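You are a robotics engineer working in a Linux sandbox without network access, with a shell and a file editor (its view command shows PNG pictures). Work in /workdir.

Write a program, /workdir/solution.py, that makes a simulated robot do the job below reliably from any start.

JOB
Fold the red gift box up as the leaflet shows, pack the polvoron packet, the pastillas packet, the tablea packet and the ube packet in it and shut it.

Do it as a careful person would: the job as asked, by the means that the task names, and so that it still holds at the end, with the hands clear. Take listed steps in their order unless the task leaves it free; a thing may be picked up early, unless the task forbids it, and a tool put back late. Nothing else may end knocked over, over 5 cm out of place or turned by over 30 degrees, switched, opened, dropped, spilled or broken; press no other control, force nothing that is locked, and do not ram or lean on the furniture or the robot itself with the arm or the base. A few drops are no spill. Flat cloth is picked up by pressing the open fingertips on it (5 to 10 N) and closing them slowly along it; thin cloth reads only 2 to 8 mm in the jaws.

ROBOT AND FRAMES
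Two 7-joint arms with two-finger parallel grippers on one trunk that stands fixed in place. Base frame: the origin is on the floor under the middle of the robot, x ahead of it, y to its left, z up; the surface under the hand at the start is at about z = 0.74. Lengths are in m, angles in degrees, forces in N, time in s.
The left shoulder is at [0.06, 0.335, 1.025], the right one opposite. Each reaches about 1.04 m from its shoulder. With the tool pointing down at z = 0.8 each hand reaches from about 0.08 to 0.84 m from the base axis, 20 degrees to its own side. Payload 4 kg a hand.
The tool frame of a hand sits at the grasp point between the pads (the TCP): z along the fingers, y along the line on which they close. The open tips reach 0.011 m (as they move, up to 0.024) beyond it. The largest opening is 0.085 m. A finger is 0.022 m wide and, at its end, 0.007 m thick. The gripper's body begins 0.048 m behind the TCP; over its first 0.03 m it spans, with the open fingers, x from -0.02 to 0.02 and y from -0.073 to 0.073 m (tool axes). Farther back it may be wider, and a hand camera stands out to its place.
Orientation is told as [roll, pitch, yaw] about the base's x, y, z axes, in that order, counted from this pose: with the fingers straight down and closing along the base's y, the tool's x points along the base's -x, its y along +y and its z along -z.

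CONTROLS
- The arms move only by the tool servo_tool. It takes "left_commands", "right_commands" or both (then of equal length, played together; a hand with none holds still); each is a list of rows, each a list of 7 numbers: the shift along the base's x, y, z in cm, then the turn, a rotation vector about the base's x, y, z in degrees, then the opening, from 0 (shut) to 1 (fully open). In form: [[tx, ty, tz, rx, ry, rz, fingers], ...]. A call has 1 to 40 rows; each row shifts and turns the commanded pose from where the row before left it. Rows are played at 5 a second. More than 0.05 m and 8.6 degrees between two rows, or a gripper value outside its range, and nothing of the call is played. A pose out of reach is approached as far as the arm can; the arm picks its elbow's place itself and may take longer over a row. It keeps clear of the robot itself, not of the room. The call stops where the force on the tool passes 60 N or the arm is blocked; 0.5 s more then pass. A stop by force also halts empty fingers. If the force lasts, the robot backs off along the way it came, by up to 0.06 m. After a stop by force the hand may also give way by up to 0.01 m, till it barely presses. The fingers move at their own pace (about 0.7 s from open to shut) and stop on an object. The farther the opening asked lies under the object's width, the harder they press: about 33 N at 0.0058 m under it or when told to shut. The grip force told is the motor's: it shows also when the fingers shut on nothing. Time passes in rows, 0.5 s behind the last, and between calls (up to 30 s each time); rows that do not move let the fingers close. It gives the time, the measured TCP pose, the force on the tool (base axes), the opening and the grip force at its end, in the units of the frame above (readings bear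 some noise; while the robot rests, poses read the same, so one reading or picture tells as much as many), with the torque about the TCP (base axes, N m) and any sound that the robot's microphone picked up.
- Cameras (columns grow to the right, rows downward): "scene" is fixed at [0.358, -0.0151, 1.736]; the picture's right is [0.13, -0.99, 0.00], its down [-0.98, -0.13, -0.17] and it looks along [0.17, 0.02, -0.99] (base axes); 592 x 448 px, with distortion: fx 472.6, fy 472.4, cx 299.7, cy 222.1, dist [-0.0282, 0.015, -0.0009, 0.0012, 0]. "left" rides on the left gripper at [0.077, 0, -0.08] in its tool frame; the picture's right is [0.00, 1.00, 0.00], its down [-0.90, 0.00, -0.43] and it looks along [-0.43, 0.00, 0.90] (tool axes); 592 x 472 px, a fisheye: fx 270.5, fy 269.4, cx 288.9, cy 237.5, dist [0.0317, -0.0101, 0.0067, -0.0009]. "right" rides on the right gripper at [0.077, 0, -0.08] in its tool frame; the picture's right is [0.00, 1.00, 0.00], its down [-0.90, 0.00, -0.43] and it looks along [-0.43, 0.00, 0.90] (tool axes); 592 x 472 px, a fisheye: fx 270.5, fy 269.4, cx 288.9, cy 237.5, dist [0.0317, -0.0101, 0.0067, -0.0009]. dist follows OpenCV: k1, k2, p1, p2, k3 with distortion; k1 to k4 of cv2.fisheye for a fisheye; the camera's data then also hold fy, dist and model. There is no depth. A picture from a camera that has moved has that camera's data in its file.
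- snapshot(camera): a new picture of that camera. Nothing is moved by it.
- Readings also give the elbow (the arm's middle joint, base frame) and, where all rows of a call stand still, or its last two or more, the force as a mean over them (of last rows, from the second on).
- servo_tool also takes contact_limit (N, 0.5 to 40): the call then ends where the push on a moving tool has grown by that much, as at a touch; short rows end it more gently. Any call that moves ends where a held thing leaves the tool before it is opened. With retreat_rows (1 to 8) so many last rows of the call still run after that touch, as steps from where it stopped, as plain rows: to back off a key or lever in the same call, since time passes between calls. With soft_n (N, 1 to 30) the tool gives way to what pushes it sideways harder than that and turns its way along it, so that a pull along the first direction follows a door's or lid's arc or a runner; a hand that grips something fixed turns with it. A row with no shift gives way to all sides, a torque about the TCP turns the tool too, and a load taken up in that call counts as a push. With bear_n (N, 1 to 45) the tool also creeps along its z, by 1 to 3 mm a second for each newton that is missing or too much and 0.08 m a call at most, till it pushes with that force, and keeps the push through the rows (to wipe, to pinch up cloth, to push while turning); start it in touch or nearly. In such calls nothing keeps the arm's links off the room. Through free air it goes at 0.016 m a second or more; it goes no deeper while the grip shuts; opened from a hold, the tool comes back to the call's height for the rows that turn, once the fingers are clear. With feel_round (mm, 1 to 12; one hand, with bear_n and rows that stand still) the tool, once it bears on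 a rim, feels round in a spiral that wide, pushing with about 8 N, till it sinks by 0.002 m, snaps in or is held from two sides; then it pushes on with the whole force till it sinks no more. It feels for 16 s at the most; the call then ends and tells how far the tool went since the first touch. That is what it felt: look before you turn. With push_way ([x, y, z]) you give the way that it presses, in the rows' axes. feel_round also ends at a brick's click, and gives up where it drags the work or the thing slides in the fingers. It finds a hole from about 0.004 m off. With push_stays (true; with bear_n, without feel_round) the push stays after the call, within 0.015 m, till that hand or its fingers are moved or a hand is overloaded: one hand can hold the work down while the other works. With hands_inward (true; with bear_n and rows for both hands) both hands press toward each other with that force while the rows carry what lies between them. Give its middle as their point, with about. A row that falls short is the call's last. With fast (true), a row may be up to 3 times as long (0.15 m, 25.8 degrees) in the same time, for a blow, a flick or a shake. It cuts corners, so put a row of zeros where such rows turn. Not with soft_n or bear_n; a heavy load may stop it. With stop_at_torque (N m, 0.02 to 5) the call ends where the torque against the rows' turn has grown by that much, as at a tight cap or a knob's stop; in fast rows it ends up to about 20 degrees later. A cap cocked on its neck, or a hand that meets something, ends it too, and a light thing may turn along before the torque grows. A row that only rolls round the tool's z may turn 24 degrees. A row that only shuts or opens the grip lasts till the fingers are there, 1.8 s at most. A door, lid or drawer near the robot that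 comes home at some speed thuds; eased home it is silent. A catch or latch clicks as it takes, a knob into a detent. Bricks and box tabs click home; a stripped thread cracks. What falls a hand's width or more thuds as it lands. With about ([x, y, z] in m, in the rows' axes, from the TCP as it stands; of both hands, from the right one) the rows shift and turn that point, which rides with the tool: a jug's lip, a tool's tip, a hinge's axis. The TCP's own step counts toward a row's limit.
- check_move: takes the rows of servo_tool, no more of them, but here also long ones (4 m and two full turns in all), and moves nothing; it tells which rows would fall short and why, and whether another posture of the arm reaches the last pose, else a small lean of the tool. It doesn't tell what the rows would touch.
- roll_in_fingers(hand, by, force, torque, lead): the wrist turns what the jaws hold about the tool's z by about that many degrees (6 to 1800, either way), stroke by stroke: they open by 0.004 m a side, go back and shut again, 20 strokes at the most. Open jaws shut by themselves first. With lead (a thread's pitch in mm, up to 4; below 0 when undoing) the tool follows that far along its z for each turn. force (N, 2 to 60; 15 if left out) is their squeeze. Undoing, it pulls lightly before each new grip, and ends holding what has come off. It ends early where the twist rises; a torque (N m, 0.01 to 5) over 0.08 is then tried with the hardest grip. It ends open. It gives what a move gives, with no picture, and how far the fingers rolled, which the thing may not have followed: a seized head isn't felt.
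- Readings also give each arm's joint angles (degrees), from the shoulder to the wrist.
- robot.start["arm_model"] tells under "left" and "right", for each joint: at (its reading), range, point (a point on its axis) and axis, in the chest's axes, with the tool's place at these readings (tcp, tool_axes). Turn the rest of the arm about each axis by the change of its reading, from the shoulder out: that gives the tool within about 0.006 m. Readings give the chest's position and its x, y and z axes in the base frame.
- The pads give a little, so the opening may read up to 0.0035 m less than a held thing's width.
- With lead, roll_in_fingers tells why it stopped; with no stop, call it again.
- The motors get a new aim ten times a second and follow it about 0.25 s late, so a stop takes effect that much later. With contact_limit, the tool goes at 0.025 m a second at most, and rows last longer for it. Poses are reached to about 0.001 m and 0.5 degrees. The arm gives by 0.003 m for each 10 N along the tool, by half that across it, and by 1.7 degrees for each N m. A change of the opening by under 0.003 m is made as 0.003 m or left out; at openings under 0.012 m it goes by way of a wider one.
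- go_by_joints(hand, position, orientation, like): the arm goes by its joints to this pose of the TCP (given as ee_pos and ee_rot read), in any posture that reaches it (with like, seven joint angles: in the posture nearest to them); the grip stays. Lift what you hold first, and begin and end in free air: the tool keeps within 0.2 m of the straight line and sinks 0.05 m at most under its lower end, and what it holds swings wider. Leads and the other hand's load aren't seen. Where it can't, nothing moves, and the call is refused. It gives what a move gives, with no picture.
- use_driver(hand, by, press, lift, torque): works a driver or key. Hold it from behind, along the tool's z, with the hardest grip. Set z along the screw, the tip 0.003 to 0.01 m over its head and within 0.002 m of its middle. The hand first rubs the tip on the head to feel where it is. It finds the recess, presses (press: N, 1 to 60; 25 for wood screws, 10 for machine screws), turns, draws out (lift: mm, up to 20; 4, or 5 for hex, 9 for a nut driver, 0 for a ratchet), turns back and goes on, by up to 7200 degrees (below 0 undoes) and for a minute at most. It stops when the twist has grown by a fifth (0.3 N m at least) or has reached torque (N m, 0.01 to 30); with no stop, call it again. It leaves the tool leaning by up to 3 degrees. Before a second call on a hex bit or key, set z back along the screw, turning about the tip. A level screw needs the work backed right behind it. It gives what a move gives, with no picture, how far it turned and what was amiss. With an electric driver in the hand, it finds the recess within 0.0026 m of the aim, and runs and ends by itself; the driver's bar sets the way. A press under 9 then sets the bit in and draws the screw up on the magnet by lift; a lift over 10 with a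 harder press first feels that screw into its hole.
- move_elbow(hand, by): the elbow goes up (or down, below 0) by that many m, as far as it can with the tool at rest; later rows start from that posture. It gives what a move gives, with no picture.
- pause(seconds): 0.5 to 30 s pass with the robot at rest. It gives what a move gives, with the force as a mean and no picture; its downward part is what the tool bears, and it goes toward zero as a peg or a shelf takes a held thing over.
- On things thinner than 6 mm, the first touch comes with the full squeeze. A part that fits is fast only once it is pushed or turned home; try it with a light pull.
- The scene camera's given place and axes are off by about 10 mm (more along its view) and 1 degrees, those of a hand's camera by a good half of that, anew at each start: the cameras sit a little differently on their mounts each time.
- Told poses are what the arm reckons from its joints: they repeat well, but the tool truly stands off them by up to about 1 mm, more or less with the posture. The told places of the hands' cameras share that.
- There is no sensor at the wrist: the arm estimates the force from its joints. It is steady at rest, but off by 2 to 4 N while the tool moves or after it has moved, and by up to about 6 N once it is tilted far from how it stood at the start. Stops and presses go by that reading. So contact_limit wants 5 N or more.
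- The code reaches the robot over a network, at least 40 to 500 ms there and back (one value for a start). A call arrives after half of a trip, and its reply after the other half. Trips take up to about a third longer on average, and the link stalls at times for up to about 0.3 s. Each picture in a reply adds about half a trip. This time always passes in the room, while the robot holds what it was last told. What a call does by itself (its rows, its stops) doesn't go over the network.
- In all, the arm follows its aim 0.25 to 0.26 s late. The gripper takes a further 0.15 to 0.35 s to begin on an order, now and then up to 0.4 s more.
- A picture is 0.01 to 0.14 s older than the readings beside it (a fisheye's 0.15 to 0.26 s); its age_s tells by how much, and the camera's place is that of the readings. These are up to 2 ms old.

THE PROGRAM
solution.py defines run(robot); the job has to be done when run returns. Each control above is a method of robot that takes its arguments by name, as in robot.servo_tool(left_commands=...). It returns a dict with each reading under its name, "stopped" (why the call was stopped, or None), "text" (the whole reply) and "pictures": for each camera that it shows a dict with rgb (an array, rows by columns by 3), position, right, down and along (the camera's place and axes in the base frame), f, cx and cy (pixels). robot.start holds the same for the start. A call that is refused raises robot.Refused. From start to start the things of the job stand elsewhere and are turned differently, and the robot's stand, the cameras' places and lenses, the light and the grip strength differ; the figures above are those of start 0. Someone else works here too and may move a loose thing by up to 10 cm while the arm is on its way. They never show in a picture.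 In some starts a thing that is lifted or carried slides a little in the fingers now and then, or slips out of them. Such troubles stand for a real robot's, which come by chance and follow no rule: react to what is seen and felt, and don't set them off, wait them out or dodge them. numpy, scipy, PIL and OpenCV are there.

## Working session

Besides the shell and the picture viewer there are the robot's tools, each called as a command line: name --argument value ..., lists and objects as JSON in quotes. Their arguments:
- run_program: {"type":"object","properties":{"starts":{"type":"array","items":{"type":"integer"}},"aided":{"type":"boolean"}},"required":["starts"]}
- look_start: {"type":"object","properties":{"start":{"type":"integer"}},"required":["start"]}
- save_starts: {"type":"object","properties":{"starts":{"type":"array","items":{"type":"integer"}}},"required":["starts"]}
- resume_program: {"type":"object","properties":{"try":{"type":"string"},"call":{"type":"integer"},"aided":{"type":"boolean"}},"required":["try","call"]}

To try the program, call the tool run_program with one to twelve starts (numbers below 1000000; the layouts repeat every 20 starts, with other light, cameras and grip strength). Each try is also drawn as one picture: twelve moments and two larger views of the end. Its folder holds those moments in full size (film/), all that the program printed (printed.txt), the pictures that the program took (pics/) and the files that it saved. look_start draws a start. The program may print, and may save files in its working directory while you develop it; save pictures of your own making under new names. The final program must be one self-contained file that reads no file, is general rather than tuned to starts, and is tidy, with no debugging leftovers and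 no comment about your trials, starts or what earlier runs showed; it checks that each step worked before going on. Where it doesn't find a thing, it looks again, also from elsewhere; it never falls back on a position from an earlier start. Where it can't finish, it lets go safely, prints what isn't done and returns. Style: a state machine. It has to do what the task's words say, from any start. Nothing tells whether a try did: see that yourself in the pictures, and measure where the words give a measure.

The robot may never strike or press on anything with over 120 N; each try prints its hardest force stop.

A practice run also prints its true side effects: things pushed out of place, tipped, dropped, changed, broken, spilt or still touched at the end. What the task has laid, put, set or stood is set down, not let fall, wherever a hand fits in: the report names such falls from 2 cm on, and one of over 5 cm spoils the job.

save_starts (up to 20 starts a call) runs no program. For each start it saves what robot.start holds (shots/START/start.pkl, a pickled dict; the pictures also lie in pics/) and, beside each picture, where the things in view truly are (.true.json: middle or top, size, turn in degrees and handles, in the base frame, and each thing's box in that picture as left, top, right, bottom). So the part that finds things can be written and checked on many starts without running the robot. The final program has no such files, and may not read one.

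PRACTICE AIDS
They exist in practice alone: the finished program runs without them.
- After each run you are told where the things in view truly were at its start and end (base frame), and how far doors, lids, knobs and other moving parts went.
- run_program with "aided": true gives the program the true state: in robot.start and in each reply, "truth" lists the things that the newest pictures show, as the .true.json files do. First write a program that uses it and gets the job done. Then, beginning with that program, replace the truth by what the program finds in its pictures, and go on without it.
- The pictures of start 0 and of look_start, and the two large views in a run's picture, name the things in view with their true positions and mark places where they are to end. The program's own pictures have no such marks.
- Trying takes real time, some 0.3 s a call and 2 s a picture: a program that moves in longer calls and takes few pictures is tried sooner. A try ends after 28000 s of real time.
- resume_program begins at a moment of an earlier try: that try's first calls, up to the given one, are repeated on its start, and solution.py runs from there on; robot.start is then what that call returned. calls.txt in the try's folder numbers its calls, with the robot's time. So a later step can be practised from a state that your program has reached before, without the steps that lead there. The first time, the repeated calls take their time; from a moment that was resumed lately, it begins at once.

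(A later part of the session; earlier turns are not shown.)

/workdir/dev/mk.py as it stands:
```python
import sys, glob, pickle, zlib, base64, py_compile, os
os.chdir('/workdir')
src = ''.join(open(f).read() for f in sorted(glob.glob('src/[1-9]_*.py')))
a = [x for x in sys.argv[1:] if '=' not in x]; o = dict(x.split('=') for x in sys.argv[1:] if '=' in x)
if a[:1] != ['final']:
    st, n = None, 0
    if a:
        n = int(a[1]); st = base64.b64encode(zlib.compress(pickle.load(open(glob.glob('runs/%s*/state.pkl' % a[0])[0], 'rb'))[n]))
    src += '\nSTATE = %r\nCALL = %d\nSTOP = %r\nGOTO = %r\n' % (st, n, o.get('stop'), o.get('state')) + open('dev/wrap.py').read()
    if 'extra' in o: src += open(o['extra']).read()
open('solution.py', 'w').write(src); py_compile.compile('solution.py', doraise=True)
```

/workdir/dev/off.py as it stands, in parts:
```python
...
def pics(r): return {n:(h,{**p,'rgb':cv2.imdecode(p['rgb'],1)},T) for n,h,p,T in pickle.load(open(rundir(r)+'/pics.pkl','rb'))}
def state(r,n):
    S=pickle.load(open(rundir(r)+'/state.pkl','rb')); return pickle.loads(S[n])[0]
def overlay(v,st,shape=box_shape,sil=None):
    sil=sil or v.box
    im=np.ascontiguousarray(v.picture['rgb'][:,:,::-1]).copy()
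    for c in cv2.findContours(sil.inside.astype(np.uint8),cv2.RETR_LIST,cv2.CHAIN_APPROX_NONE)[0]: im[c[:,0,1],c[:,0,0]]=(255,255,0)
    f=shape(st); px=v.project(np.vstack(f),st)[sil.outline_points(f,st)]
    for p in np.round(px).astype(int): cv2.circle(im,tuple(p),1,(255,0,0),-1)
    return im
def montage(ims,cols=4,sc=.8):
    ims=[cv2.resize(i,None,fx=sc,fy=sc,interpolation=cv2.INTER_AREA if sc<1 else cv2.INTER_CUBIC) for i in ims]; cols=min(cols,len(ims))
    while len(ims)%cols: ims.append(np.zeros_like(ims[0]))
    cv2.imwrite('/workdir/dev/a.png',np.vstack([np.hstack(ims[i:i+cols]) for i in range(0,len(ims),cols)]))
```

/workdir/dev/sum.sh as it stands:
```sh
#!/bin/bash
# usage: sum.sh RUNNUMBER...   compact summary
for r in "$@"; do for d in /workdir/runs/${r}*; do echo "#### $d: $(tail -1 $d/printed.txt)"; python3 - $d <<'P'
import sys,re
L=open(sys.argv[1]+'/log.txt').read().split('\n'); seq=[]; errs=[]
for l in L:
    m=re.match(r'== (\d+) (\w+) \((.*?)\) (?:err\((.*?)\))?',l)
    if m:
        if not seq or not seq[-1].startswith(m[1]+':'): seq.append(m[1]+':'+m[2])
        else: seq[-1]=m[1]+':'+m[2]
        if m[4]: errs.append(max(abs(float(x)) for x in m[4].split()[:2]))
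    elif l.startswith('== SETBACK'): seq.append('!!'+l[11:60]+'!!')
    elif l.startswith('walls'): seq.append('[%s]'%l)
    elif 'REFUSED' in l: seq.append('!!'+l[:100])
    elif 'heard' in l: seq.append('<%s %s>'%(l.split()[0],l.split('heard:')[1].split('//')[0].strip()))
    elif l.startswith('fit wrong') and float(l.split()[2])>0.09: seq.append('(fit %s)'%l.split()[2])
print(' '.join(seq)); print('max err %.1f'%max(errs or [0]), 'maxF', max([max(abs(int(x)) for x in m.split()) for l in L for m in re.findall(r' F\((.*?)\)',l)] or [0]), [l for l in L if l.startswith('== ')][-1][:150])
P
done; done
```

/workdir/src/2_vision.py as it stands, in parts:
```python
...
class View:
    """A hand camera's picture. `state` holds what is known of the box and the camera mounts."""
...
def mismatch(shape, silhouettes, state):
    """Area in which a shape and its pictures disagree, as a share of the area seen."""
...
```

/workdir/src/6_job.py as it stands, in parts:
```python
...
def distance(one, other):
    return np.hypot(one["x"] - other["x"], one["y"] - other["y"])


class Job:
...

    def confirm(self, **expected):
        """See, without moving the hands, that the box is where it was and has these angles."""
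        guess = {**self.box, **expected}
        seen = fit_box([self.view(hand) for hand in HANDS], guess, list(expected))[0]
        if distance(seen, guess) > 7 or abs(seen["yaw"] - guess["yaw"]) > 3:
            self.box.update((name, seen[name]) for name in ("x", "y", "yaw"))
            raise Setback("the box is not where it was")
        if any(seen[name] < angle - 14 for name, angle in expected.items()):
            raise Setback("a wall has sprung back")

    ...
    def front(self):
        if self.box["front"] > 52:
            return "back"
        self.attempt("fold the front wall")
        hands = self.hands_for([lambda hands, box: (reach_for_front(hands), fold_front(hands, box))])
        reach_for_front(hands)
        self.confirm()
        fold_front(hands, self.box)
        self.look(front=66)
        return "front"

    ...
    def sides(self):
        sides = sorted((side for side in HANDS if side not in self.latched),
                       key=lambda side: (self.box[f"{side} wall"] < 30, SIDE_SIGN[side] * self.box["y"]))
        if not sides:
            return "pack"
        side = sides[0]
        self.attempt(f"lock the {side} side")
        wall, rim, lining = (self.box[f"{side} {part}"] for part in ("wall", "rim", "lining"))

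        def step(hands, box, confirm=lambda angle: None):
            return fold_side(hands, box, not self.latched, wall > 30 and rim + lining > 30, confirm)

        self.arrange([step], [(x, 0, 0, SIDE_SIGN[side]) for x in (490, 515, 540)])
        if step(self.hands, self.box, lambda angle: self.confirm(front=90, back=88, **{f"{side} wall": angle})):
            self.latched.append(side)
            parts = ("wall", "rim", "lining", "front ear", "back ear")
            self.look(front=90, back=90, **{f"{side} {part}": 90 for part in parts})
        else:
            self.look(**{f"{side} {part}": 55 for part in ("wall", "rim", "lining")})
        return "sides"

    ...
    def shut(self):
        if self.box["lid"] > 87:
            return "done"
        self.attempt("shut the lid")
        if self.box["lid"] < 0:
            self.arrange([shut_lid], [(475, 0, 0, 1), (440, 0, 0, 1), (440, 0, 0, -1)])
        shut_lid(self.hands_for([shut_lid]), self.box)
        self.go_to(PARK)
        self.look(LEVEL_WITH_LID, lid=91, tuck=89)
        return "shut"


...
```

```bash
cd /workdir; tail -8 runs/090_start66/calls.txt | cut -c1-200; sed -n 95,175p runs/090_start66/log.txt | cut -c1-200
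```

```text
198 410.7 s servo_tool
199 414.1 s servo_tool
200 415.9 s servo_tool
201 417.6 s servo_tool
202 419.4 s servo_tool
203 421.2 s servo_tool
204 422.7 s servo_tool
205 428.8 s servo_tool
103 slide_box:763  L(-32 -82 46) F(-1 -2 2) w3 j118,44,13,-16 box(1 0 0)  
104 leave_front:756  L(-52 -97 132) F(0 -0 2) w50 j120,41,26,-7 box(1 0 0)  
105 go_to:1213  L(-207 0 180) F(-3 -0 -1) w85 j110,-5,39,86 R(207 -0 179) F(1 -1 0) w85 j106,4,49,89 box(1 0 0)  
fit wrong 0.020
108 take_front:748  R(-39 -96 100) F(-1 -0 2) w50 j145,-63,-52,121 box(-0 1 0)  
109 take_front:749  R(-39 -82 46) F(-2 -1 1) w50 j145,-59,-89,135 box(-0 1 0)  
110 take_front:750  R(-39 -82 46) F(-1 -1 2) w3 j145,-59,-89,135 box(-0 1 0)  
111 hold_front_upright:833  R(-40 -60 52) F(-1 -2 4) w3 j119,-95,-74,172 box(-2 -1 -1) B 64 F 90 
112 fold_ear:824  L(195 100 51) F(3 2 -2) w0 j90,37,46,150 box(-1 -1 0)  
113 fold_ear:825  L(134 100 25) F(5 0 -1) w0 j89,38,40,145 box(-2 0 -1) B 60 LBE -7 
114 fold_ear:826  L(58 41 49) F(2 -1 2) w0 j108,55,17,91 box(-2 0 -1) LBE 160 
115 fold_ear:828  L(154 29 118) F(1 1 -1) w0 j106,38,36,130 box(-2 -1 -1) LBE 85 
116 fold_ear:824  L(153 -103 113) F(0 -0 1) w0 j131,47,18,99 box(-1 -1 0)  
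117 fold_ear:825  L(133 -91 54) F(2 1 1) w0 j131,63,3,82 box(-1 -1 0)  
118 fold_ear:826  L(60 -31 55) F(3 2 -1) w0 j95,39,50,118 box(-2 -1 0) LFE 162 
119 fold_ear:828  L(141 -27 123) F(1 1 -1) w0 j111,41,40,117 box(-1 -1 0) B 62 LFE 82 
120 fold_ears:840  R(-40 -82 47) F(-3 1 5) w3 j145,-59,-89,134 box(-2 1 -1) F 62 
121 leave_front:756  R(-60 -97 131) F(-0 -1 -0) w50 j145,-74,-59,133 box(-2 0 -1)  
122 unwind:602  R(59 -96 310) F(2 -0 0) w50 j124,-115,-68,171 box(2 0 -1)  
123 unwind:608  R(226 -19 310) F(0 1 1) w50 j96,-14,72,97 box(2 0 -1)  
124 go_to:1213  L(-206 0 178) F(-2 -0 -1) w85 j110,-0,38,82 R(208 -1 178) F(1 -1 2) w85 j106,-13,51,106 box(2 0 -1)  
fit wrong 0.027
== 126 ears (464 -53 -1.0) err(-0.4 -0.2 -0.0) F 63/62 B 65/62 Lid -19/-15 LFE 84/82 LBE 84/85 RFE 87/84 RBE 79/79
== 126 sides (464 -53 -1.0) err(-0.4 -0.2 -0.0) F 63/62 B 65/62 Lid -19/-15 LFE 84/82 LBE 84/85 RFE 87/84 RBE 79/79
127 check every row is in reach
128 check every row is in reach
129 take_front:748  L(-32 -96 102) F(-0 -0 2) w50 j117,46,26,-13 box(-0 0 0)  
130 take_front:749  L(-32 -82 46) F(-0 -1 3) w50 j118,52,16,-20 box(-0 0 0)  
131 take_front:750  L(-32 -82 47) F(-1 0 3) w3 j118,52,16,-21 box(1 0 0)  
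132 slide_box:763  L(-32 -82 47) F(-2 -2 2) w3 j114,51,17,-17 box(-0 0 0)  
133 leave_front:756  L(-52 -96 131) F(0 1 0) w50 j116,44,29,-6 box(-0 0 0)  
134 go_to:1213  L(-208 1 179) F(-4 1 -1) w85 j104,6,41,77 R(207 0 178) F(1 -0 1) w85 j101,-12,53,104 box(-0 0 0)  
fit wrong 0.043
137 take_front:748  R(-39 -95 101) F(-4 1 1) w50 j141,-32,-21,93 box(1 1 0)  
138 take_front:749  R(-40 -80 46) F(-1 -2 2) w50 j141,-27,-34,92 box(1 1 0)  
139 take_front:750  R(-40 -80 46) F(-0 -2 2) w3 j141,-27,-34,92 box(-0 1 0)  
140 hold_front_upright:833  R(-39 -58 51) F(-1 -1 3) w3 j115,-25,23,91 box(1 1 0) B 64 F 90 
141 take_ears:866  L(-93 1 111) F(-2 -1 3) w40 j120,-86,-31,43 g0 box(-1 0 0)  
142 take_ears:867  L(-94 2 52) F(-0 -1 4) w40 j121,-70,-34,24 g0 box(-1 0 0)  
143 take_ears:868  L(-91 2 52) F(-1 1 1) w3 j121,-70,-34,25 g21 box(-1 0 0) LBE 90 LFE 90 
144 take_ears:870  L(-89 0 45) F(-2 -2 18) w3 j104,-126,-33,94 g22 box(-1 0 0) B 79 LBE 92 LFE 92 
145 force_down:634  L(-90 0 44) F(-1 0 9) w3 j104,-126,-34,95 g22 box(-1 -1 0)  
146 force_down:634  L(-89 0 44) F(-1 -1 18) w4 j104,-126,-33,94 g21 box(-1 -1 0)  
147 force_down:634  L(-87 -1 42) F(-1 -4 24) w4 j104,-126,-33,94 g22 box(-1 -1 0) B 82 F 91 LBE 94 LFE 94 
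148 force_down:634  L(-88 -1 38) F(-2 -3 26) w4 j104,-125,-32,93 g22 box(-1 -1 0) B 86 
149 draw_ears_down:853  L(-91 -2 40) F(-1 1 2) w3 j104,-126,-34,94 box(-1 0 0) tilt1 LBE 91 LFE 91 
150 leave_front:756  R(-59 -58 137) F(0 -2 -1) w50 j112,-22,38,87 box(1 -2 -1) tilt1  
151 get_under_side:910  L(-98 -3 45) F(-1 -1 -1) w3 j111,-122,-18,92 box(-3 -2 -1) tilt10 LI 2 LW 6 
152 get_under_side:911  R(264 1 126) F(0 -1 0) w0 j99,20,54,176 box(-3 -2 -1) tilt10  
153 get_under_side:912  R(221 0 42) F(2 -1 0) w0 j103,43,48,158 box(-3 -2 -1) tilt10  
154 get_under_side:913  L(-90 -2 41) F(-1 1 2) w3 j104,-127,-33,95 box(0 -1 0) tilt1 LW 1 RI 7 RR 8 RW 14 
walls 87 90 25 d3.0 y-0.2 0.043
157 fold_side:951  R(134 -0 102) F(3 -1 1) w76 j106,44,47,132 box(-1 -1 0) tilt1 RBE 90 RFE 90 RW 90 
walls 80 91 87 d7.6 y-1.8 0.068
== SETBACK the box is not where it was
160 let_go:1284  R(161 0 217) F(0 -0 -1) w85 j98,33,63,139 box(0 -1 0) tilt1 RI 1 
161 let_go:1284  L(-90 -21 159) F(1 1 -0) w28 j100,-139,-48,106 box(0 -1 -1) F 65 LBE 85 LFE 82 RR 1 
162 unwind:602  L(-84 -25 309) F(1 -1 -0) w28 j84,-150,-70,120 box(7 -5 -1) B 75 RBE 79 RFE 84 RW 46 
163 unwind:608  L(-225 -20 310) F(-3 1 -3) w28 j92,-7,65,78 box(7 -5 -1)  
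164 go_to:1213  L(-207 0 178) F(-3 2 -1) w85 j104,-6,42,88 R(207 -0 178) F(1 0 0) w85 j100,4,51,89 box(7 -5 -1)  
fit wrong 0.027
== 166 sides (491 -53 -0.7) err(-0.9 1.0 0.3) F 65/65 B 79/75 Lid -22/-15 T 5/-0 LFE 88/82 LBE 89/85 RFE 88/84 RBE 13/79 RW 46/46 RWg -4/-1
167 check every row is in reach
168 check every row is in reach
169 take_front:748  R(-40 -93 102) F(-1 1 2) w50 j140,-10,-14,70 box(-1 1 -0)  
170 take_front:749  R(-39 -80 46) F(-1 -1 3) w50 j140,-7,-27,69 box(-1 1 -0)  
171 take_front:750  R(-39 -80 46) F(-1 -0 3) w3 j140,-7,-27,69 box(-1 -0 -0)  
172 hold_front_upright:833  R(-39 -59 51) F(-1 -2 2) w3 j115,-1,20,68 box(-1 1 -0) B 70 F 90 RFE 86 
173 take_ears:866  L(-95 1 111) F(-2 -0 3) w40 j120,-81,-48,44 g0 box(1 1 -0)  
174 take_ears:867  L(-93 1 51) F(-1 -2 2) w40 j120,-71,-51,34 g0 box(1 1 -0)  
175 take_ears:868  L(-90 2 51) F(-1 -0 2) w3 j120,-71,-51,34 g21 box(1 1 -0) LBE 89 LFE 89 
176 take_ears:870  L(-88 2 45) F(-1 1 19) w3 j103,-113,-43,86 g21 box(1 1 -0) B 83 LBE 92 LFE 92 RW 44 
177 force_down:634  L(-89 -0 45) F(-1 2 5) w3 j103,-114,-44,87 g21 box(1 -1 -0) LFE 90 
178 force_down:634  L(-89 -0 45) F(-1 1 8) w3 j103,-114,-44,87 g22 box(1 -1 -0)  
179 force_down:634  L(-89 -0 45) F(-2 -0 12) w3 j103,-114,-44,87 g21 box(1 -1 -0)  
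180 force_down:634  L(-88 -0 45) F(-2 0 15) w3 j103,-114,-43,86 g22 box(1 -1 1)  
181 force_down:634  L(-88 -1 44) F(-2 -2 19) w3 j103,-114,-43,86 g21 box(1 -1 -0) LFE 92 RW 43 
182 force_down:634  L(-88 -1 44) F(-2 -3 21) w4 j103,-113,-43,86 g21 box(1 -1 -0)  
183 draw_ears_down:853  L(-90 -1 45) F(-1 3 2) w3 j103,-114,-44,87 box(-0 -1 1) B 84 LFE 90 
184 leave_front:756  R(-60 -59 136) F(-0 -2 -0) w50 j112,-4,34,70 box(-1 -2 -0) LBE 90 
185 get_under_side:910  L(-98 -3 50) F(1 0 -1) w3 j111,-109,-29,84 box(-1 -3 -0) tilt10 LW 5 
```

```bash
cd /workdir; grep -h "^walls" runs/083_*/log.txt runs/090_*/log.txt | awk '{n=NF; d=$(n-2); sub("d","",d); y=$(n-1); sub("y","",y); printf "%d %s %s\n", n, d, y}' | sort -k1,1n -k2,2n | awk '{a[$1]=a[$1]" "$2"/"$3} END{for(k in a) print k": "a[k]}'; ls runs/090_start66/film; grep -n "reach" runs/090_start71/log.txt | head -20
```

```text
4:  0.1/-0.0 0.2/-0.1 0.4/-0.1 0.4/0.1 0.5/-0.0 0.5/-0.0 0.5/-0.1 0.6/-0.0 0.6/-0.0 0.6/0.0 0.6/0.1 0.7/-0.1 0.8/0.1 0.9/-0.1 1.0/-0.0 1.1/-0.1 1.1/-0.1 1.2/-0.0 1.2/0.1 1.3/0.1 1.7/-0.0 1.9/-0.0 1.9/-0.1 2.6/-0.1
7:  0.3/-0.4 0.3/0.5 0.4/-0.3 0.4/-0.3 0.5/-0.3 0.5/0.1 0.5/0.2 0.6/-0.4 0.8/-0.3 0.9/-0.1 1.0/-0.3 1.0/0.4 1.1/-0.4 1.1/0.4 1.2/0.2 1.3/-0.1 1.3/-0.3 1.3/-0.3 1.3/-0.3 1.3/-0.3 1.3/-0.7 1.4/-0.1 1.5/-0.1 1.5/-0.7 1.5/0.8 1.6/-0.0 1.6/-0.8 1.6/0.1 1.6/0.2 1.6/0.5 1.6/0.7 1.7/-0.6 1.7/0.2 1.8/-0.1 1.8/-0.2 1.8/0.0 1.9/-0.1 1.9/-0.4 1.9/0.1 1.9/0.1 2.0/0.0 2.0/0.3 2.0/0.4 2.1/-0.0 2.2/-0.2 2.2/0.8 2.3/-0.0 2.3/-0.2 2.3/0.5 2.3/0.5 2.4/-0.4 2.4/0.1 2.4/0.4 2.5/0.0 2.5/0.2 2.5/0.2 2.5/0.6 2.6/-0.2 2.6/-0.6 2.6/0.2 2.6/0.6 2.6/0.9 2.7/0.2 2.8/-0.1 2.8/-0.4 2.9/0.2 2.9/0.4 3.0/-0.2 3.0/0.0 3.1/-0.2 3.1/-0.2 3.3/-0.1 3.3/1.1 3.4/0.5 3.5/-0.0 3.5/-0.1 3.5/-0.3 3.5/0.2 3.6/-0.8 3.6/0.1 3.7/1.0 3.7/1.0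 3.8/0.8 3.9/0.0 4.0/0.1 4.1/0.2 4.5/0.9 4.6/0.7 4.8/-0.3 4.9/-0.4 4.9/-0.7 5.1/0.6 5.6/0.3 5.7/-0.0 6.0/-1.4 7.6/-1.8
00_0s.png
01_27s.png
02_45s.png
03_73s.png
04_94s.png
05_128s.png
06_152s.png
07_196s.png
08_233s.png
09_298s.png
10_352s.png
11_429s.png
12:20 check every row is in reach
13:21 reach_for_front:707  L(-10 14 98) F(2 -4 -1) w85 j48,30,93,118 R(24 -141 103) F(-1 -0 0) w0 j128,41,41,98 box(-1 1 0)  
32:41 fold_front:732  [l F(1 3 24)] R(28 -68 66) F(1 -1 1) w0 j145,106,86,40 box(1 5 1) F 99 right hand out of reach, approached as far as the arm can: row 3 (row 3: joint 4 at its end (1 is at the shoulder); short by 0.005 m and 0.0 degrees)
33:== SETBACK a pose was out of reach
40:47 check every row is in reach
41:48 check every row is in reach
75:82 check every row is in reach
77:84 check every row is in reach
107:115 check every row is in reach
108:116 check every row is in reach
140:148 check every row is in reach
141:149 check every row is in reach
186:196 check every row is in reach
187:197 check every row is in reach
225:236 check every row is in reach
247:256 check every row is in reach
269:276 check every row is in reach
286:290 check every row is in reach
302:303 check every row is in reach
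303:304 check every row is in reach
```

View /workdir/runs/090_start66/film.png

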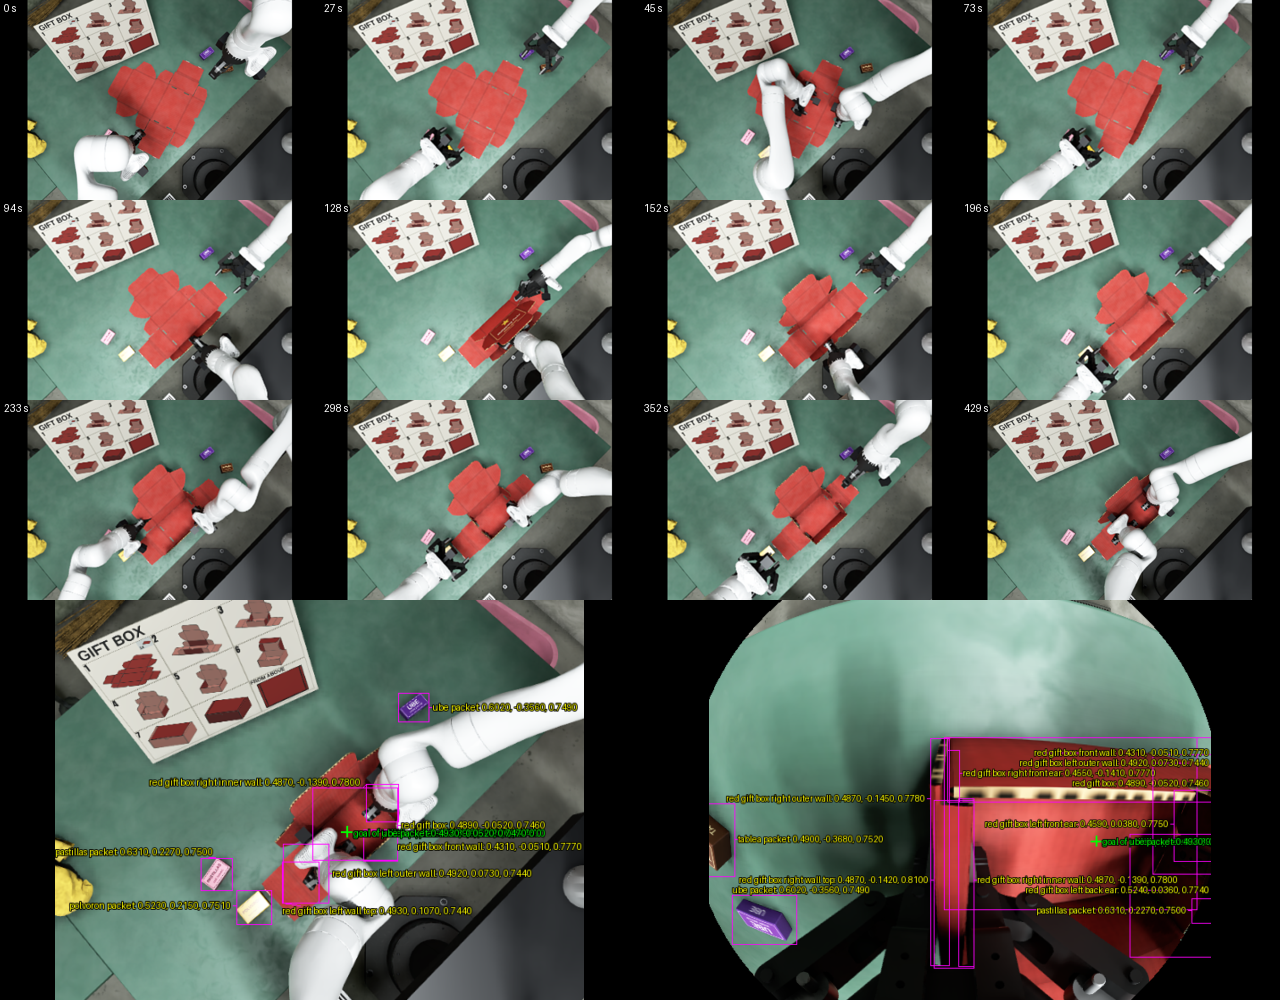

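```bash
cd /workdir; for d in runs/08[0-3]_* runs/090_*; do grep -h "^== .* end" $d/log.txt | grep -o " B [0-9/-]*\| Lid [0-9/-]*\| T [0-9/-]*" | tr -d '\n'; echo "  $d"; done | awk 'NF>1' | tail -60; free -m; dmesg 2>/dev/null | tail -5; cat /sys/fs/cgroup/memory.events /sys/fs/cgroup/memory.max /sys/fs/cgroup/memory.peak 2>/dev/null; ps aux --sort=-rss | head -5
```

```text
 B 63/92 Lid -19  runs/080_start40
 Lid -16/-17  runs/081_start40
 Lid -16/-17  runs/082_start40
 Lid 91/91 T 89/88  runs/083_start52
 Lid 92/91 T 89/88  runs/083_start53
 Lid 90/91 T 89/88  runs/083_start54
 Lid 103/91 T 89/88  runs/083_start55
 Lid 92/91 T 89/88  runs/083_start56
 Lid 91/91 T 89/88  runs/083_start57
 Lid 91/91 T 89/88  runs/083_start58
 Lid 91/92 T 89/88  runs/083_start59
 Lid 91/92 T 89/88  runs/083_start60
 Lid 91/91 T 89/88  runs/083_start61
 Lid 91/92 T 89/88  runs/083_start62
 Lid 91/91 T 89/88  runs/083_start63
 Lid 91/91 T 89/88  runs/090_start64
 Lid 91/92 T 89/88  runs/090_start65
 Lid 92/91 T 89/88  runs/090_start67
 Lid 91/91 T 89/88  runs/090_start68
 Lid 90/91 T 89/88  runs/090_start69
 Lid 91/91 T 89/88  runs/090_start70
 Lid 91/91 T 89/88  runs/090_start71
 Lid 91/92 T 89/88  runs/090_start72
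 Lid 91/91 T 89/88  runs/090_start73
 Lid 104/91 T 89/88  runs/090_start74
 Lid 87/91 T 89/88  runs/090_start75
               total        used        free      shared  buff/cache   available
Mem:            3984         352        3555          13         306        3632
Swap:              0           0           0
USER       PID %CPU %MEM    VSZ   RSS TTY      STAT START   TIME COMMAND
root         1  0.4  0.3  66096 14288 ?        S<Ll Dec26   3:08 /process_api --firecracker-init --addr 0.0.0.0:2024 --max-ws-buffer-size 32768 --block-local-connections --log-vsock-port 5002 --control-vsock-port 5001 --listen-vsock-port 2024 --tcp-readiness-only --auth-required
agent    25910  0.0  0.1   7112  4228 ?        R    09:54   0:00 ps aux --sort=-rss
agent      444  0.0  0.0   5896  3388 ?        Ss   Dec26   0:00 bash /dev/fd/3
```

```bash
cd /workdir; cat dev/off.py; tail -12 runs/090_start75/log.txt | cut -c1-220; tail -8 runs/090_start74/log.txt | cut -c1-220
```

```text
import pickle,glob,sys,time
exec(''.join(open(f).read() for f in sorted(glob.glob('/workdir/src/[1-9]_*.py'))))
np.set_printoptions(suppress=True,precision=3,linewidth=200)
def rundir(r): return sorted(glob.glob('/workdir/runs/%s*'%r))[0]
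def pics(r): return {n:(h,{**p,'rgb':cv2.imdecode(p['rgb'],1)},T) for n,h,p,T in pickle.load(open(rundir(r)+'/pics.pkl','rb'))}
def state(r,n):
    S=pickle.load(open(rundir(r)+'/state.pkl','rb')); return pickle.loads(S[n])[0]
def overlay(v,st,shape=box_shape,sil=None):
    sil=sil or v.box
    im=np.ascontiguousarray(v.picture['rgb'][:,:,::-1]).copy()
    for c in cv2.findContours(sil.inside.astype(np.uint8),cv2.RETR_LIST,cv2.CHAIN_APPROX_NONE)[0]: im[c[:,0,1],c[:,0,0]]=(255,255,0)
    f=shape(st); px=v.project(np.vstack(f),st)[sil.outline_points(f,st)]
    for p in np.round(px).astype(int): cv2.circle(im,tuple(p),1,(255,0,0),-1)
    return im
def montage(ims,cols=4,sc=.8):
    ims=[cv2.resize(i,None,fx=sc,fy=sc,interpolation=cv2.INTER_AREA if sc<1 else cv2.INTER_CUBIC) for i in ims]; cols=min(cols,len(ims))
    while len(ims)%cols: ims.append(np.zeros_like(ims[0]))
    cv2.imwrite('/workdir/dev/a.png',np.vstack([np.hstack(ims[i:i+cols]) for i in range(0,len(ims),cols)]))
363 shut_lid:1041  L(-19 -34 99) F(-1 -2 4) w52 j100,46,44,5 [r F(-1 -0 21)] box(3 -0 1) Lid 71 T 104 
364 shut_lid:1041  L(-19 -34 97) F(-1 -1 5) w53 j99,45,46,7 [r F(-1 -0 21)] box(3 -0 1) Lid 75 T 101 
365 shut_lid:1042  L(-19 -44 76) F(-2 1 6) w81 j91,35,53,19 [r F(-1 -0 21)] box(3 -0 1) Lid 91 T 88 
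366 shut_lid:1043  L(-19 -45 153) F(-1 -0 -1) w80 j86,30,63,23 [r F(-1 -0 21)] box(3 -0 1)  
367 shut_lid:1044  R(-156 0 129) F(0 1 3) w60 j104,0,43,111 box(3 -0 1)  
368 go_to:1213  L(-208 0 178) F(1 0 1) w84 j107,16,46,72 R(206 -1 178) F(0 1 -0) w85 j107,3,44,84 box(-3 -0 0)  
369 go_to:1213  L(-200 -0 60) F(2 -0 -2) w84 j103,20,43,95 R(201 -0 59) F(-0 1 2) w85 j103,7,42,107 box(-3 -0 0)  
372 go_to:1213  L(-207 0 178) F(2 1 -1) w84 j107,16,45,72 R(207 -0 179) F(-1 1 -0) w85 j107,4,44,84 box(-3 -0 0)  
fit wrong 0.019
== 374 shut (472 0 -0.1) err(0.3 -2.8 -0.1) Lid 87/91 T 89/88 LWg 87/92 RWg 83/92
== 374 end (472 0 -0.1) err(0.3 -2.8 -0.1) Lid 87/91 T 89/88 LWg 87/92 RWg 83/92
mount [ 7.04  0.38 16.98 -0.42 -0.6   0.33  1.9  -2.14 11.85  0.85  0.1   0.63] z 739.6
348 shut_lid:1044  L(-157 0 129) F(0 0 -2) w60 j101,-7,44,116 box(-0 -3 -0)  
349 go_to:1213  L(-208 0 178) F(1 -1 1) w85 j102,-1,47,89 R(207 1 178) F(1 0 1) w84 j102,17,48,72 box(-0 -3 1)  
350 go_to:1213  L(-200 -0 59) F(-1 0 0) w85 j99,0,44,112 R(200 0 59) F(2 1 1) w84 j98,19,46,96 box(-0 -3 1)  
353 go_to:1213  L(-208 -0 178) F(1 -1 -1) w85 j103,-2,46,89 R(207 -0 179) F(1 -0 1) w84 j103,16,47,72 box(-0 -3 1)  
fit wrong 0.015
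== 355 shut (494 -0 1.1) err(1.1 -0.2 0.1) Lid 104/91 T 89/88 LWg 105/92 RWg 67/92
== 355 end (494 -0 1.1) err(1.1 -0.2 0.1) Lid 104/91 T 89/88 LWg 105/92 RWg 67/92
mount [ 1.26 -0.25  1.87  0.23 -0.06 -0.2  -0.99 -4.93 -1.79 -0.01  0.18 -0.17] z 739.6
```

```bash
cd /workdir; cat > dev/t1.py <<'E'
exec(open('/workdir/dev/off.py').read())
r='090_start75'; P=pics(r); st=state(r,374)['box']
ns=sorted(P)[-4:]
vs=[View(P[n][0],P[n][1]) for n in ns]
montage([overlay(v,st) for v in vs],2,1)
for lid in (80,84,87,89,91,95,100): print(lid, mismatch(box_shape,[v.box for v in vs],{**st,'lid':lid}))
E
python3 dev/t1.py
```

```text
80 0.04554293438307762
84 0.028670350257298013
87 0.019611562996514027
89 0.020394128388152435
91 0.020394128388152435
95 0.020394128388152435
100 0.020394128388152435
```

View /workdir/dev/a.png

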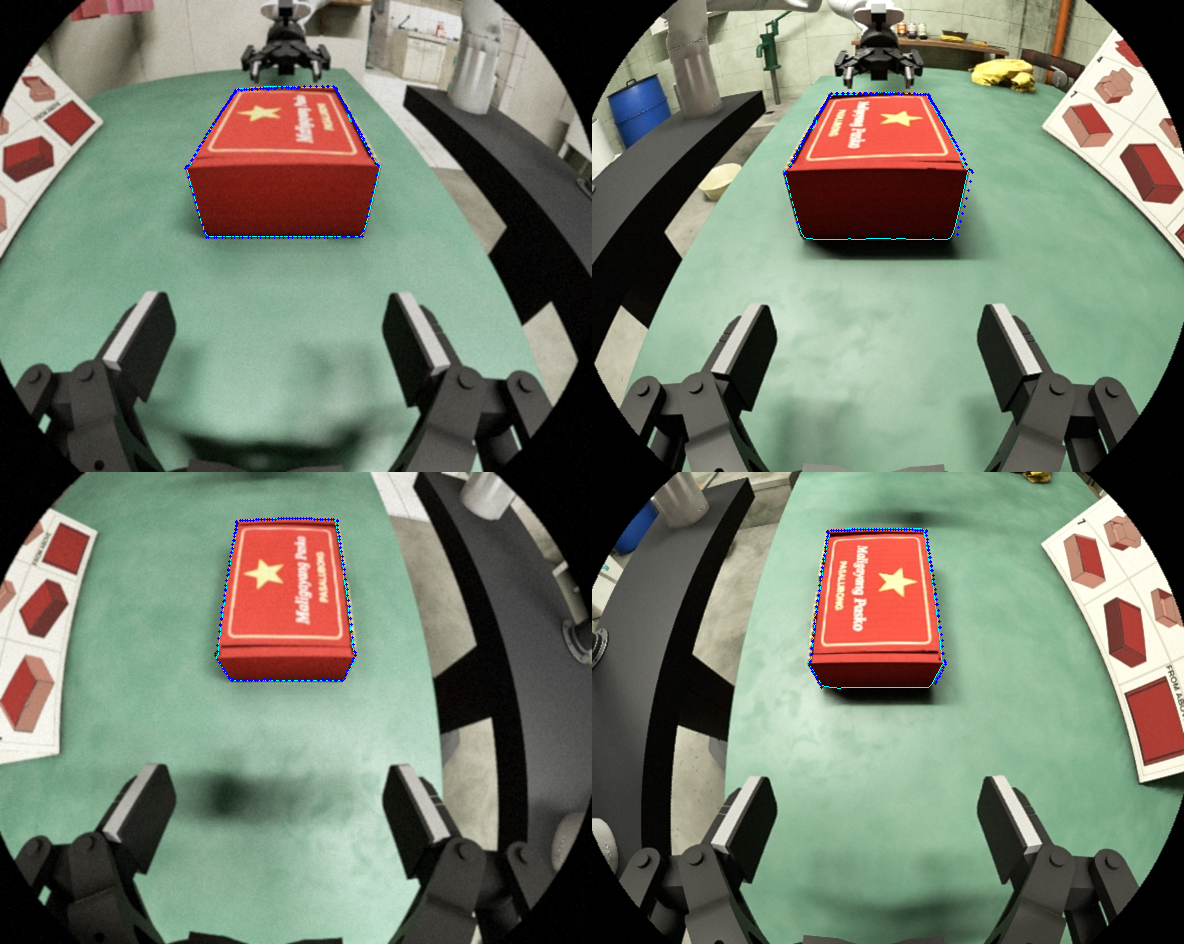

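```bash
cd /workdir; python3 - <<'E'
import re
p='src/6_job.py'; s=open(p).read()
s=s.replace('''    def confirm(self, **expected):
        """See, without moving the hands, that the box is where it was and has these angles."""''','''    def confirm(self, slack, **expected):
        """See, without moving the hands, that the box is within `slack` of its place and has these angles."""''')
s=s.replace('''if distance(seen, guess) > 7 or abs(seen["yaw"] - guess["yaw"]) > 3:''','''if distance(seen, guess) > slack or abs(seen["yaw"] - guess["yaw"]) > slack / 3:''')
s=s.replace("        self.confirm()\n","        self.confirm(6)\n")
s=s.replace("self.confirm(front=90, back=88,","self.confirm(11, front=90, back=88,")
s=s.replace('if self.box["lid"] > 87:','if self.box["lid"] > 85:')
open(p,'w').write(s)
E
python3 dev/mk.py; awk 'length>120' src/*.py; (for i in $(seq 1 400); do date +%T; free -m | sed -n 2p; ps -eo rss,pid,user,args --sort=-rss | head -4 | cut -c1-150; sleep 3; done > dev/mon.txt 2>&1 &) ; echo ok
```

```text
ok
```

run_program --starts '[66]' --aided true

```text
start 66: the program ran to its end; ended at 714 s after 343 calls; force stops 0; side effects: none; picture: runs/091_start66/film.png
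truly, at the start (base frame, m): red gift box middle [0.534, -0.063, 0.741], turned -71.0 degrees; polvoron packet middle [0.523, 0.215, 0.751], turned -93.0 degrees; red gift box inside top [0.538, -0.061, 0.743], turned -71.0 degrees; pastillas packet middle [0.631, 0.227, 0.75], turned -77.0 degrees; tablea packet middle [0.49, -0.368, 0.752], turned -122.0 degrees; ube packet middle [0.602, -0.356, 0.749], turned -96.0 degrees; red gift box left inner wall middle [0.471, 0.121, 0.741], turned to 0.0 degrees (shut 90.0, open 0.0); red gift box left wall top middle [0.482, 0.088, 0.741], turned to 0.0 degrees (shut 90.0, open 0.0); red gift box left back ear middle [0.581, 0.076, 0.741], turned to 0.0 degrees (shut 90.0, open 0.0); red gift box left outer wall middle [0.493, 0.055, 0.741], turned to -0.0 degrees (shut 90.0, open 0.0); red gift box left lid wing middle [0.67, 0.096, 0.741], turned to 0.0 degrees (shut 90.0, open 0.0); red gift box left front ear middle [0.412, 0.018, 0.741], turned to -0.0 degrees (shut 90.0, open 0.0); red gift box back wall middle [0.62, -0.033, 0.741], turned to -0.0 degrees (shut 90.0, open 0.0); red gift box right front ear middle [0.488, -0.202, 0.741], turned to -0.0 degrees (shut 90.0, open 0.0); red gift box right wall top middle [0.586, -0.214, 0.741], turned to 0.0 degrees (shut 90.0, open 0.0); red gift box lid middle [0.704, -0.004, 0.741], turned to -0.0 degrees (shut 90.0, open 0.0)
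truly, at the end (base frame, m): red gift box left wall top middle [0.475, 0.087, 0.805], turned to 87.2 degrees (shut 90.0, open 0.0); red gift box right wall top middle [0.473, -0.094, 0.805], turned to 87.9 degrees (shut 90.0, open 0.0); red gift box left outer wall middle [0.475, 0.09, 0.773], turned to 89.6 degrees (shut 90.0, open 0.0); red gift box right outer wall middle [0.473, -0.097, 0.773], turned to 89.6 degrees (shut 90.0, open 0.0); red gift box left lid wing middle [0.476, 0.078, 0.779], turned to 91.5 degrees (shut 90.0, open 0.0); red gift box right lid wing middle [0.474, -0.085, 0.779], turned to 90.7 degrees (shut 90.0, open 0.0); red gift box left inner wall middle [0.475, 0.083, 0.774], turned to 92.2 degrees (shut 90.0, open 0.0); red gift box right inner wall middle [0.474, -0.09, 0.774], turned to 91.4 degrees (shut 90.0, open 0.0); red gift box lid middle [0.475, -0.004, 0.802], turned to 91.3 degrees (shut 90.0, open 0.0); red gift box tuck flap middle [0.418, -0.003, 0.772], turned to 88.3 degrees (shut 90.0, open 0.0); red gift box back wall middle [0.533, -0.004, 0.773], turned to 91.0 degrees (shut 90.0, open 0.0); red gift box front wall middle [0.415, -0.003, 0.773], turned to 89.4 degrees (shut 90.0, open 0.0)
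truly, parts that move: red gift box left inner wall turns from 90 (shut) to 0 (open) degrees: 0 at the start, 0 to 109.6 on the way, 92.2 at the end; red gift box left wall top turns from 90 (shut) to 0 (open) degrees: 0 at the start, 0 to 99 on the way, 87.2 at the end; red gift box left back ear turns from 90 (shut) to 0 (open) degrees: 0 at the start, -9.4 to 157.3 on the way, 89.5 at the end; red gift box left outer wall turns from 90 (shut) to 0 (open) degrees: -0 at the start, -0 to 90.4 on the way, 89.6 at the end; red gift box left lid wing turns from 90 (shut) to 0 (open) degrees: 0 at the start, -1.3 to 172 on the way, 91.5 at the end; red gift box left front ear turns from 90 (shut) to 0 (open) degrees: -0 at the start, -0 to 163 on the way, 89.5 at the end; red gift box back wall turns from 90 (shut) to 0 (open) degrees: -0 at the start, -0.7 to 146.3 on the way, 91 at the end; red gift box right front ear turns from 90 (shut) to 0 (open) degrees: -0 at the start, -0 to 163.2 on the way, 89.5 at the end
The box is folded, packed and shut.
```

```bash
cd /workdir; pkill -f "seq 1 400" ; tail -40 dev/mon.txt | head -24; sort -n dev/mon.txt | tail -3; dev/sum.sh 091
```

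```text
  RSS   PID USER     COMMAND
26916     1 root     /process_api --firecracker-init --addr 0.0.0.0:2024 --max-ws-buffer-size 32768 --block-local-connections --log-vsock-port 5002 --
 4168 28120 agent    ps -eo rss,pid,user,args --sort=-rss
10:10:09
Mem:            3984         426        2756          13        1035        3558
  RSS   PID USER     COMMAND
27932     1 root     /process_api --firecracker-init --addr 0.0.0.0:2024 --max-ws-buffer-size 32768 --block-local-connections --log-vsock-port 5002 --
 4152 28133 agent    ps -eo rss,pid,user,args --sort=-rss
10:10:12
Mem:            3984         424        2758          13        1035        3559
  RSS   PID USER     COMMAND
24860     1 root     /process_api --firecracker-init --addr 0.0.0.0:2024 --max-ws-buffer-size 32768 --block-local-connections --log-vsock-port 5002 --
 4164 28146 agent    ps -eo rss,pid,user,args --sort=-rss
10:10:15
Mem:            3984         412        2771          13        1035        3572
  RSS   PID USER     COMMAND
24860     1 root     /process_api --firecracker-init --addr 0.0.0.0:2024 --max-ws-buffer-size 32768 --block-local-connections --log-vsock-port 5002 --
 4172 28159 agent    ps -eo rss,pid,user,args --sort=-rss
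10:10:18
Mem:            3984         394        3112          13         710        3590
#### /workdir/runs/091_start66: The box is folded, packed and shut.
0:survey 19:front [walls  d1.6 y-0.0 0.034] 40:back 75:ears 104:ears 125:sides [walls 86 90 26 d3.6 y-0.1 0.038] [walls 83 87 85 d4.6 y0.5 0.044] <162 click, click> 172:sides [walls 88 89 21 d1.1 y-0.5 0.077] [walls 92 86 88 d1.0 y-0.4 0.050] <195 click, click> 203:pack 220:pack 240:pack 254:pack 271:flaps 296:flaps 308:shut 343:end
max err 1.3 maxF 33 == 343 end (474 -4 -0.4) err(-0.0 0.3 0.6) Lid 92/91 T 89/88 LWg 98/92 RWg 88/91
```

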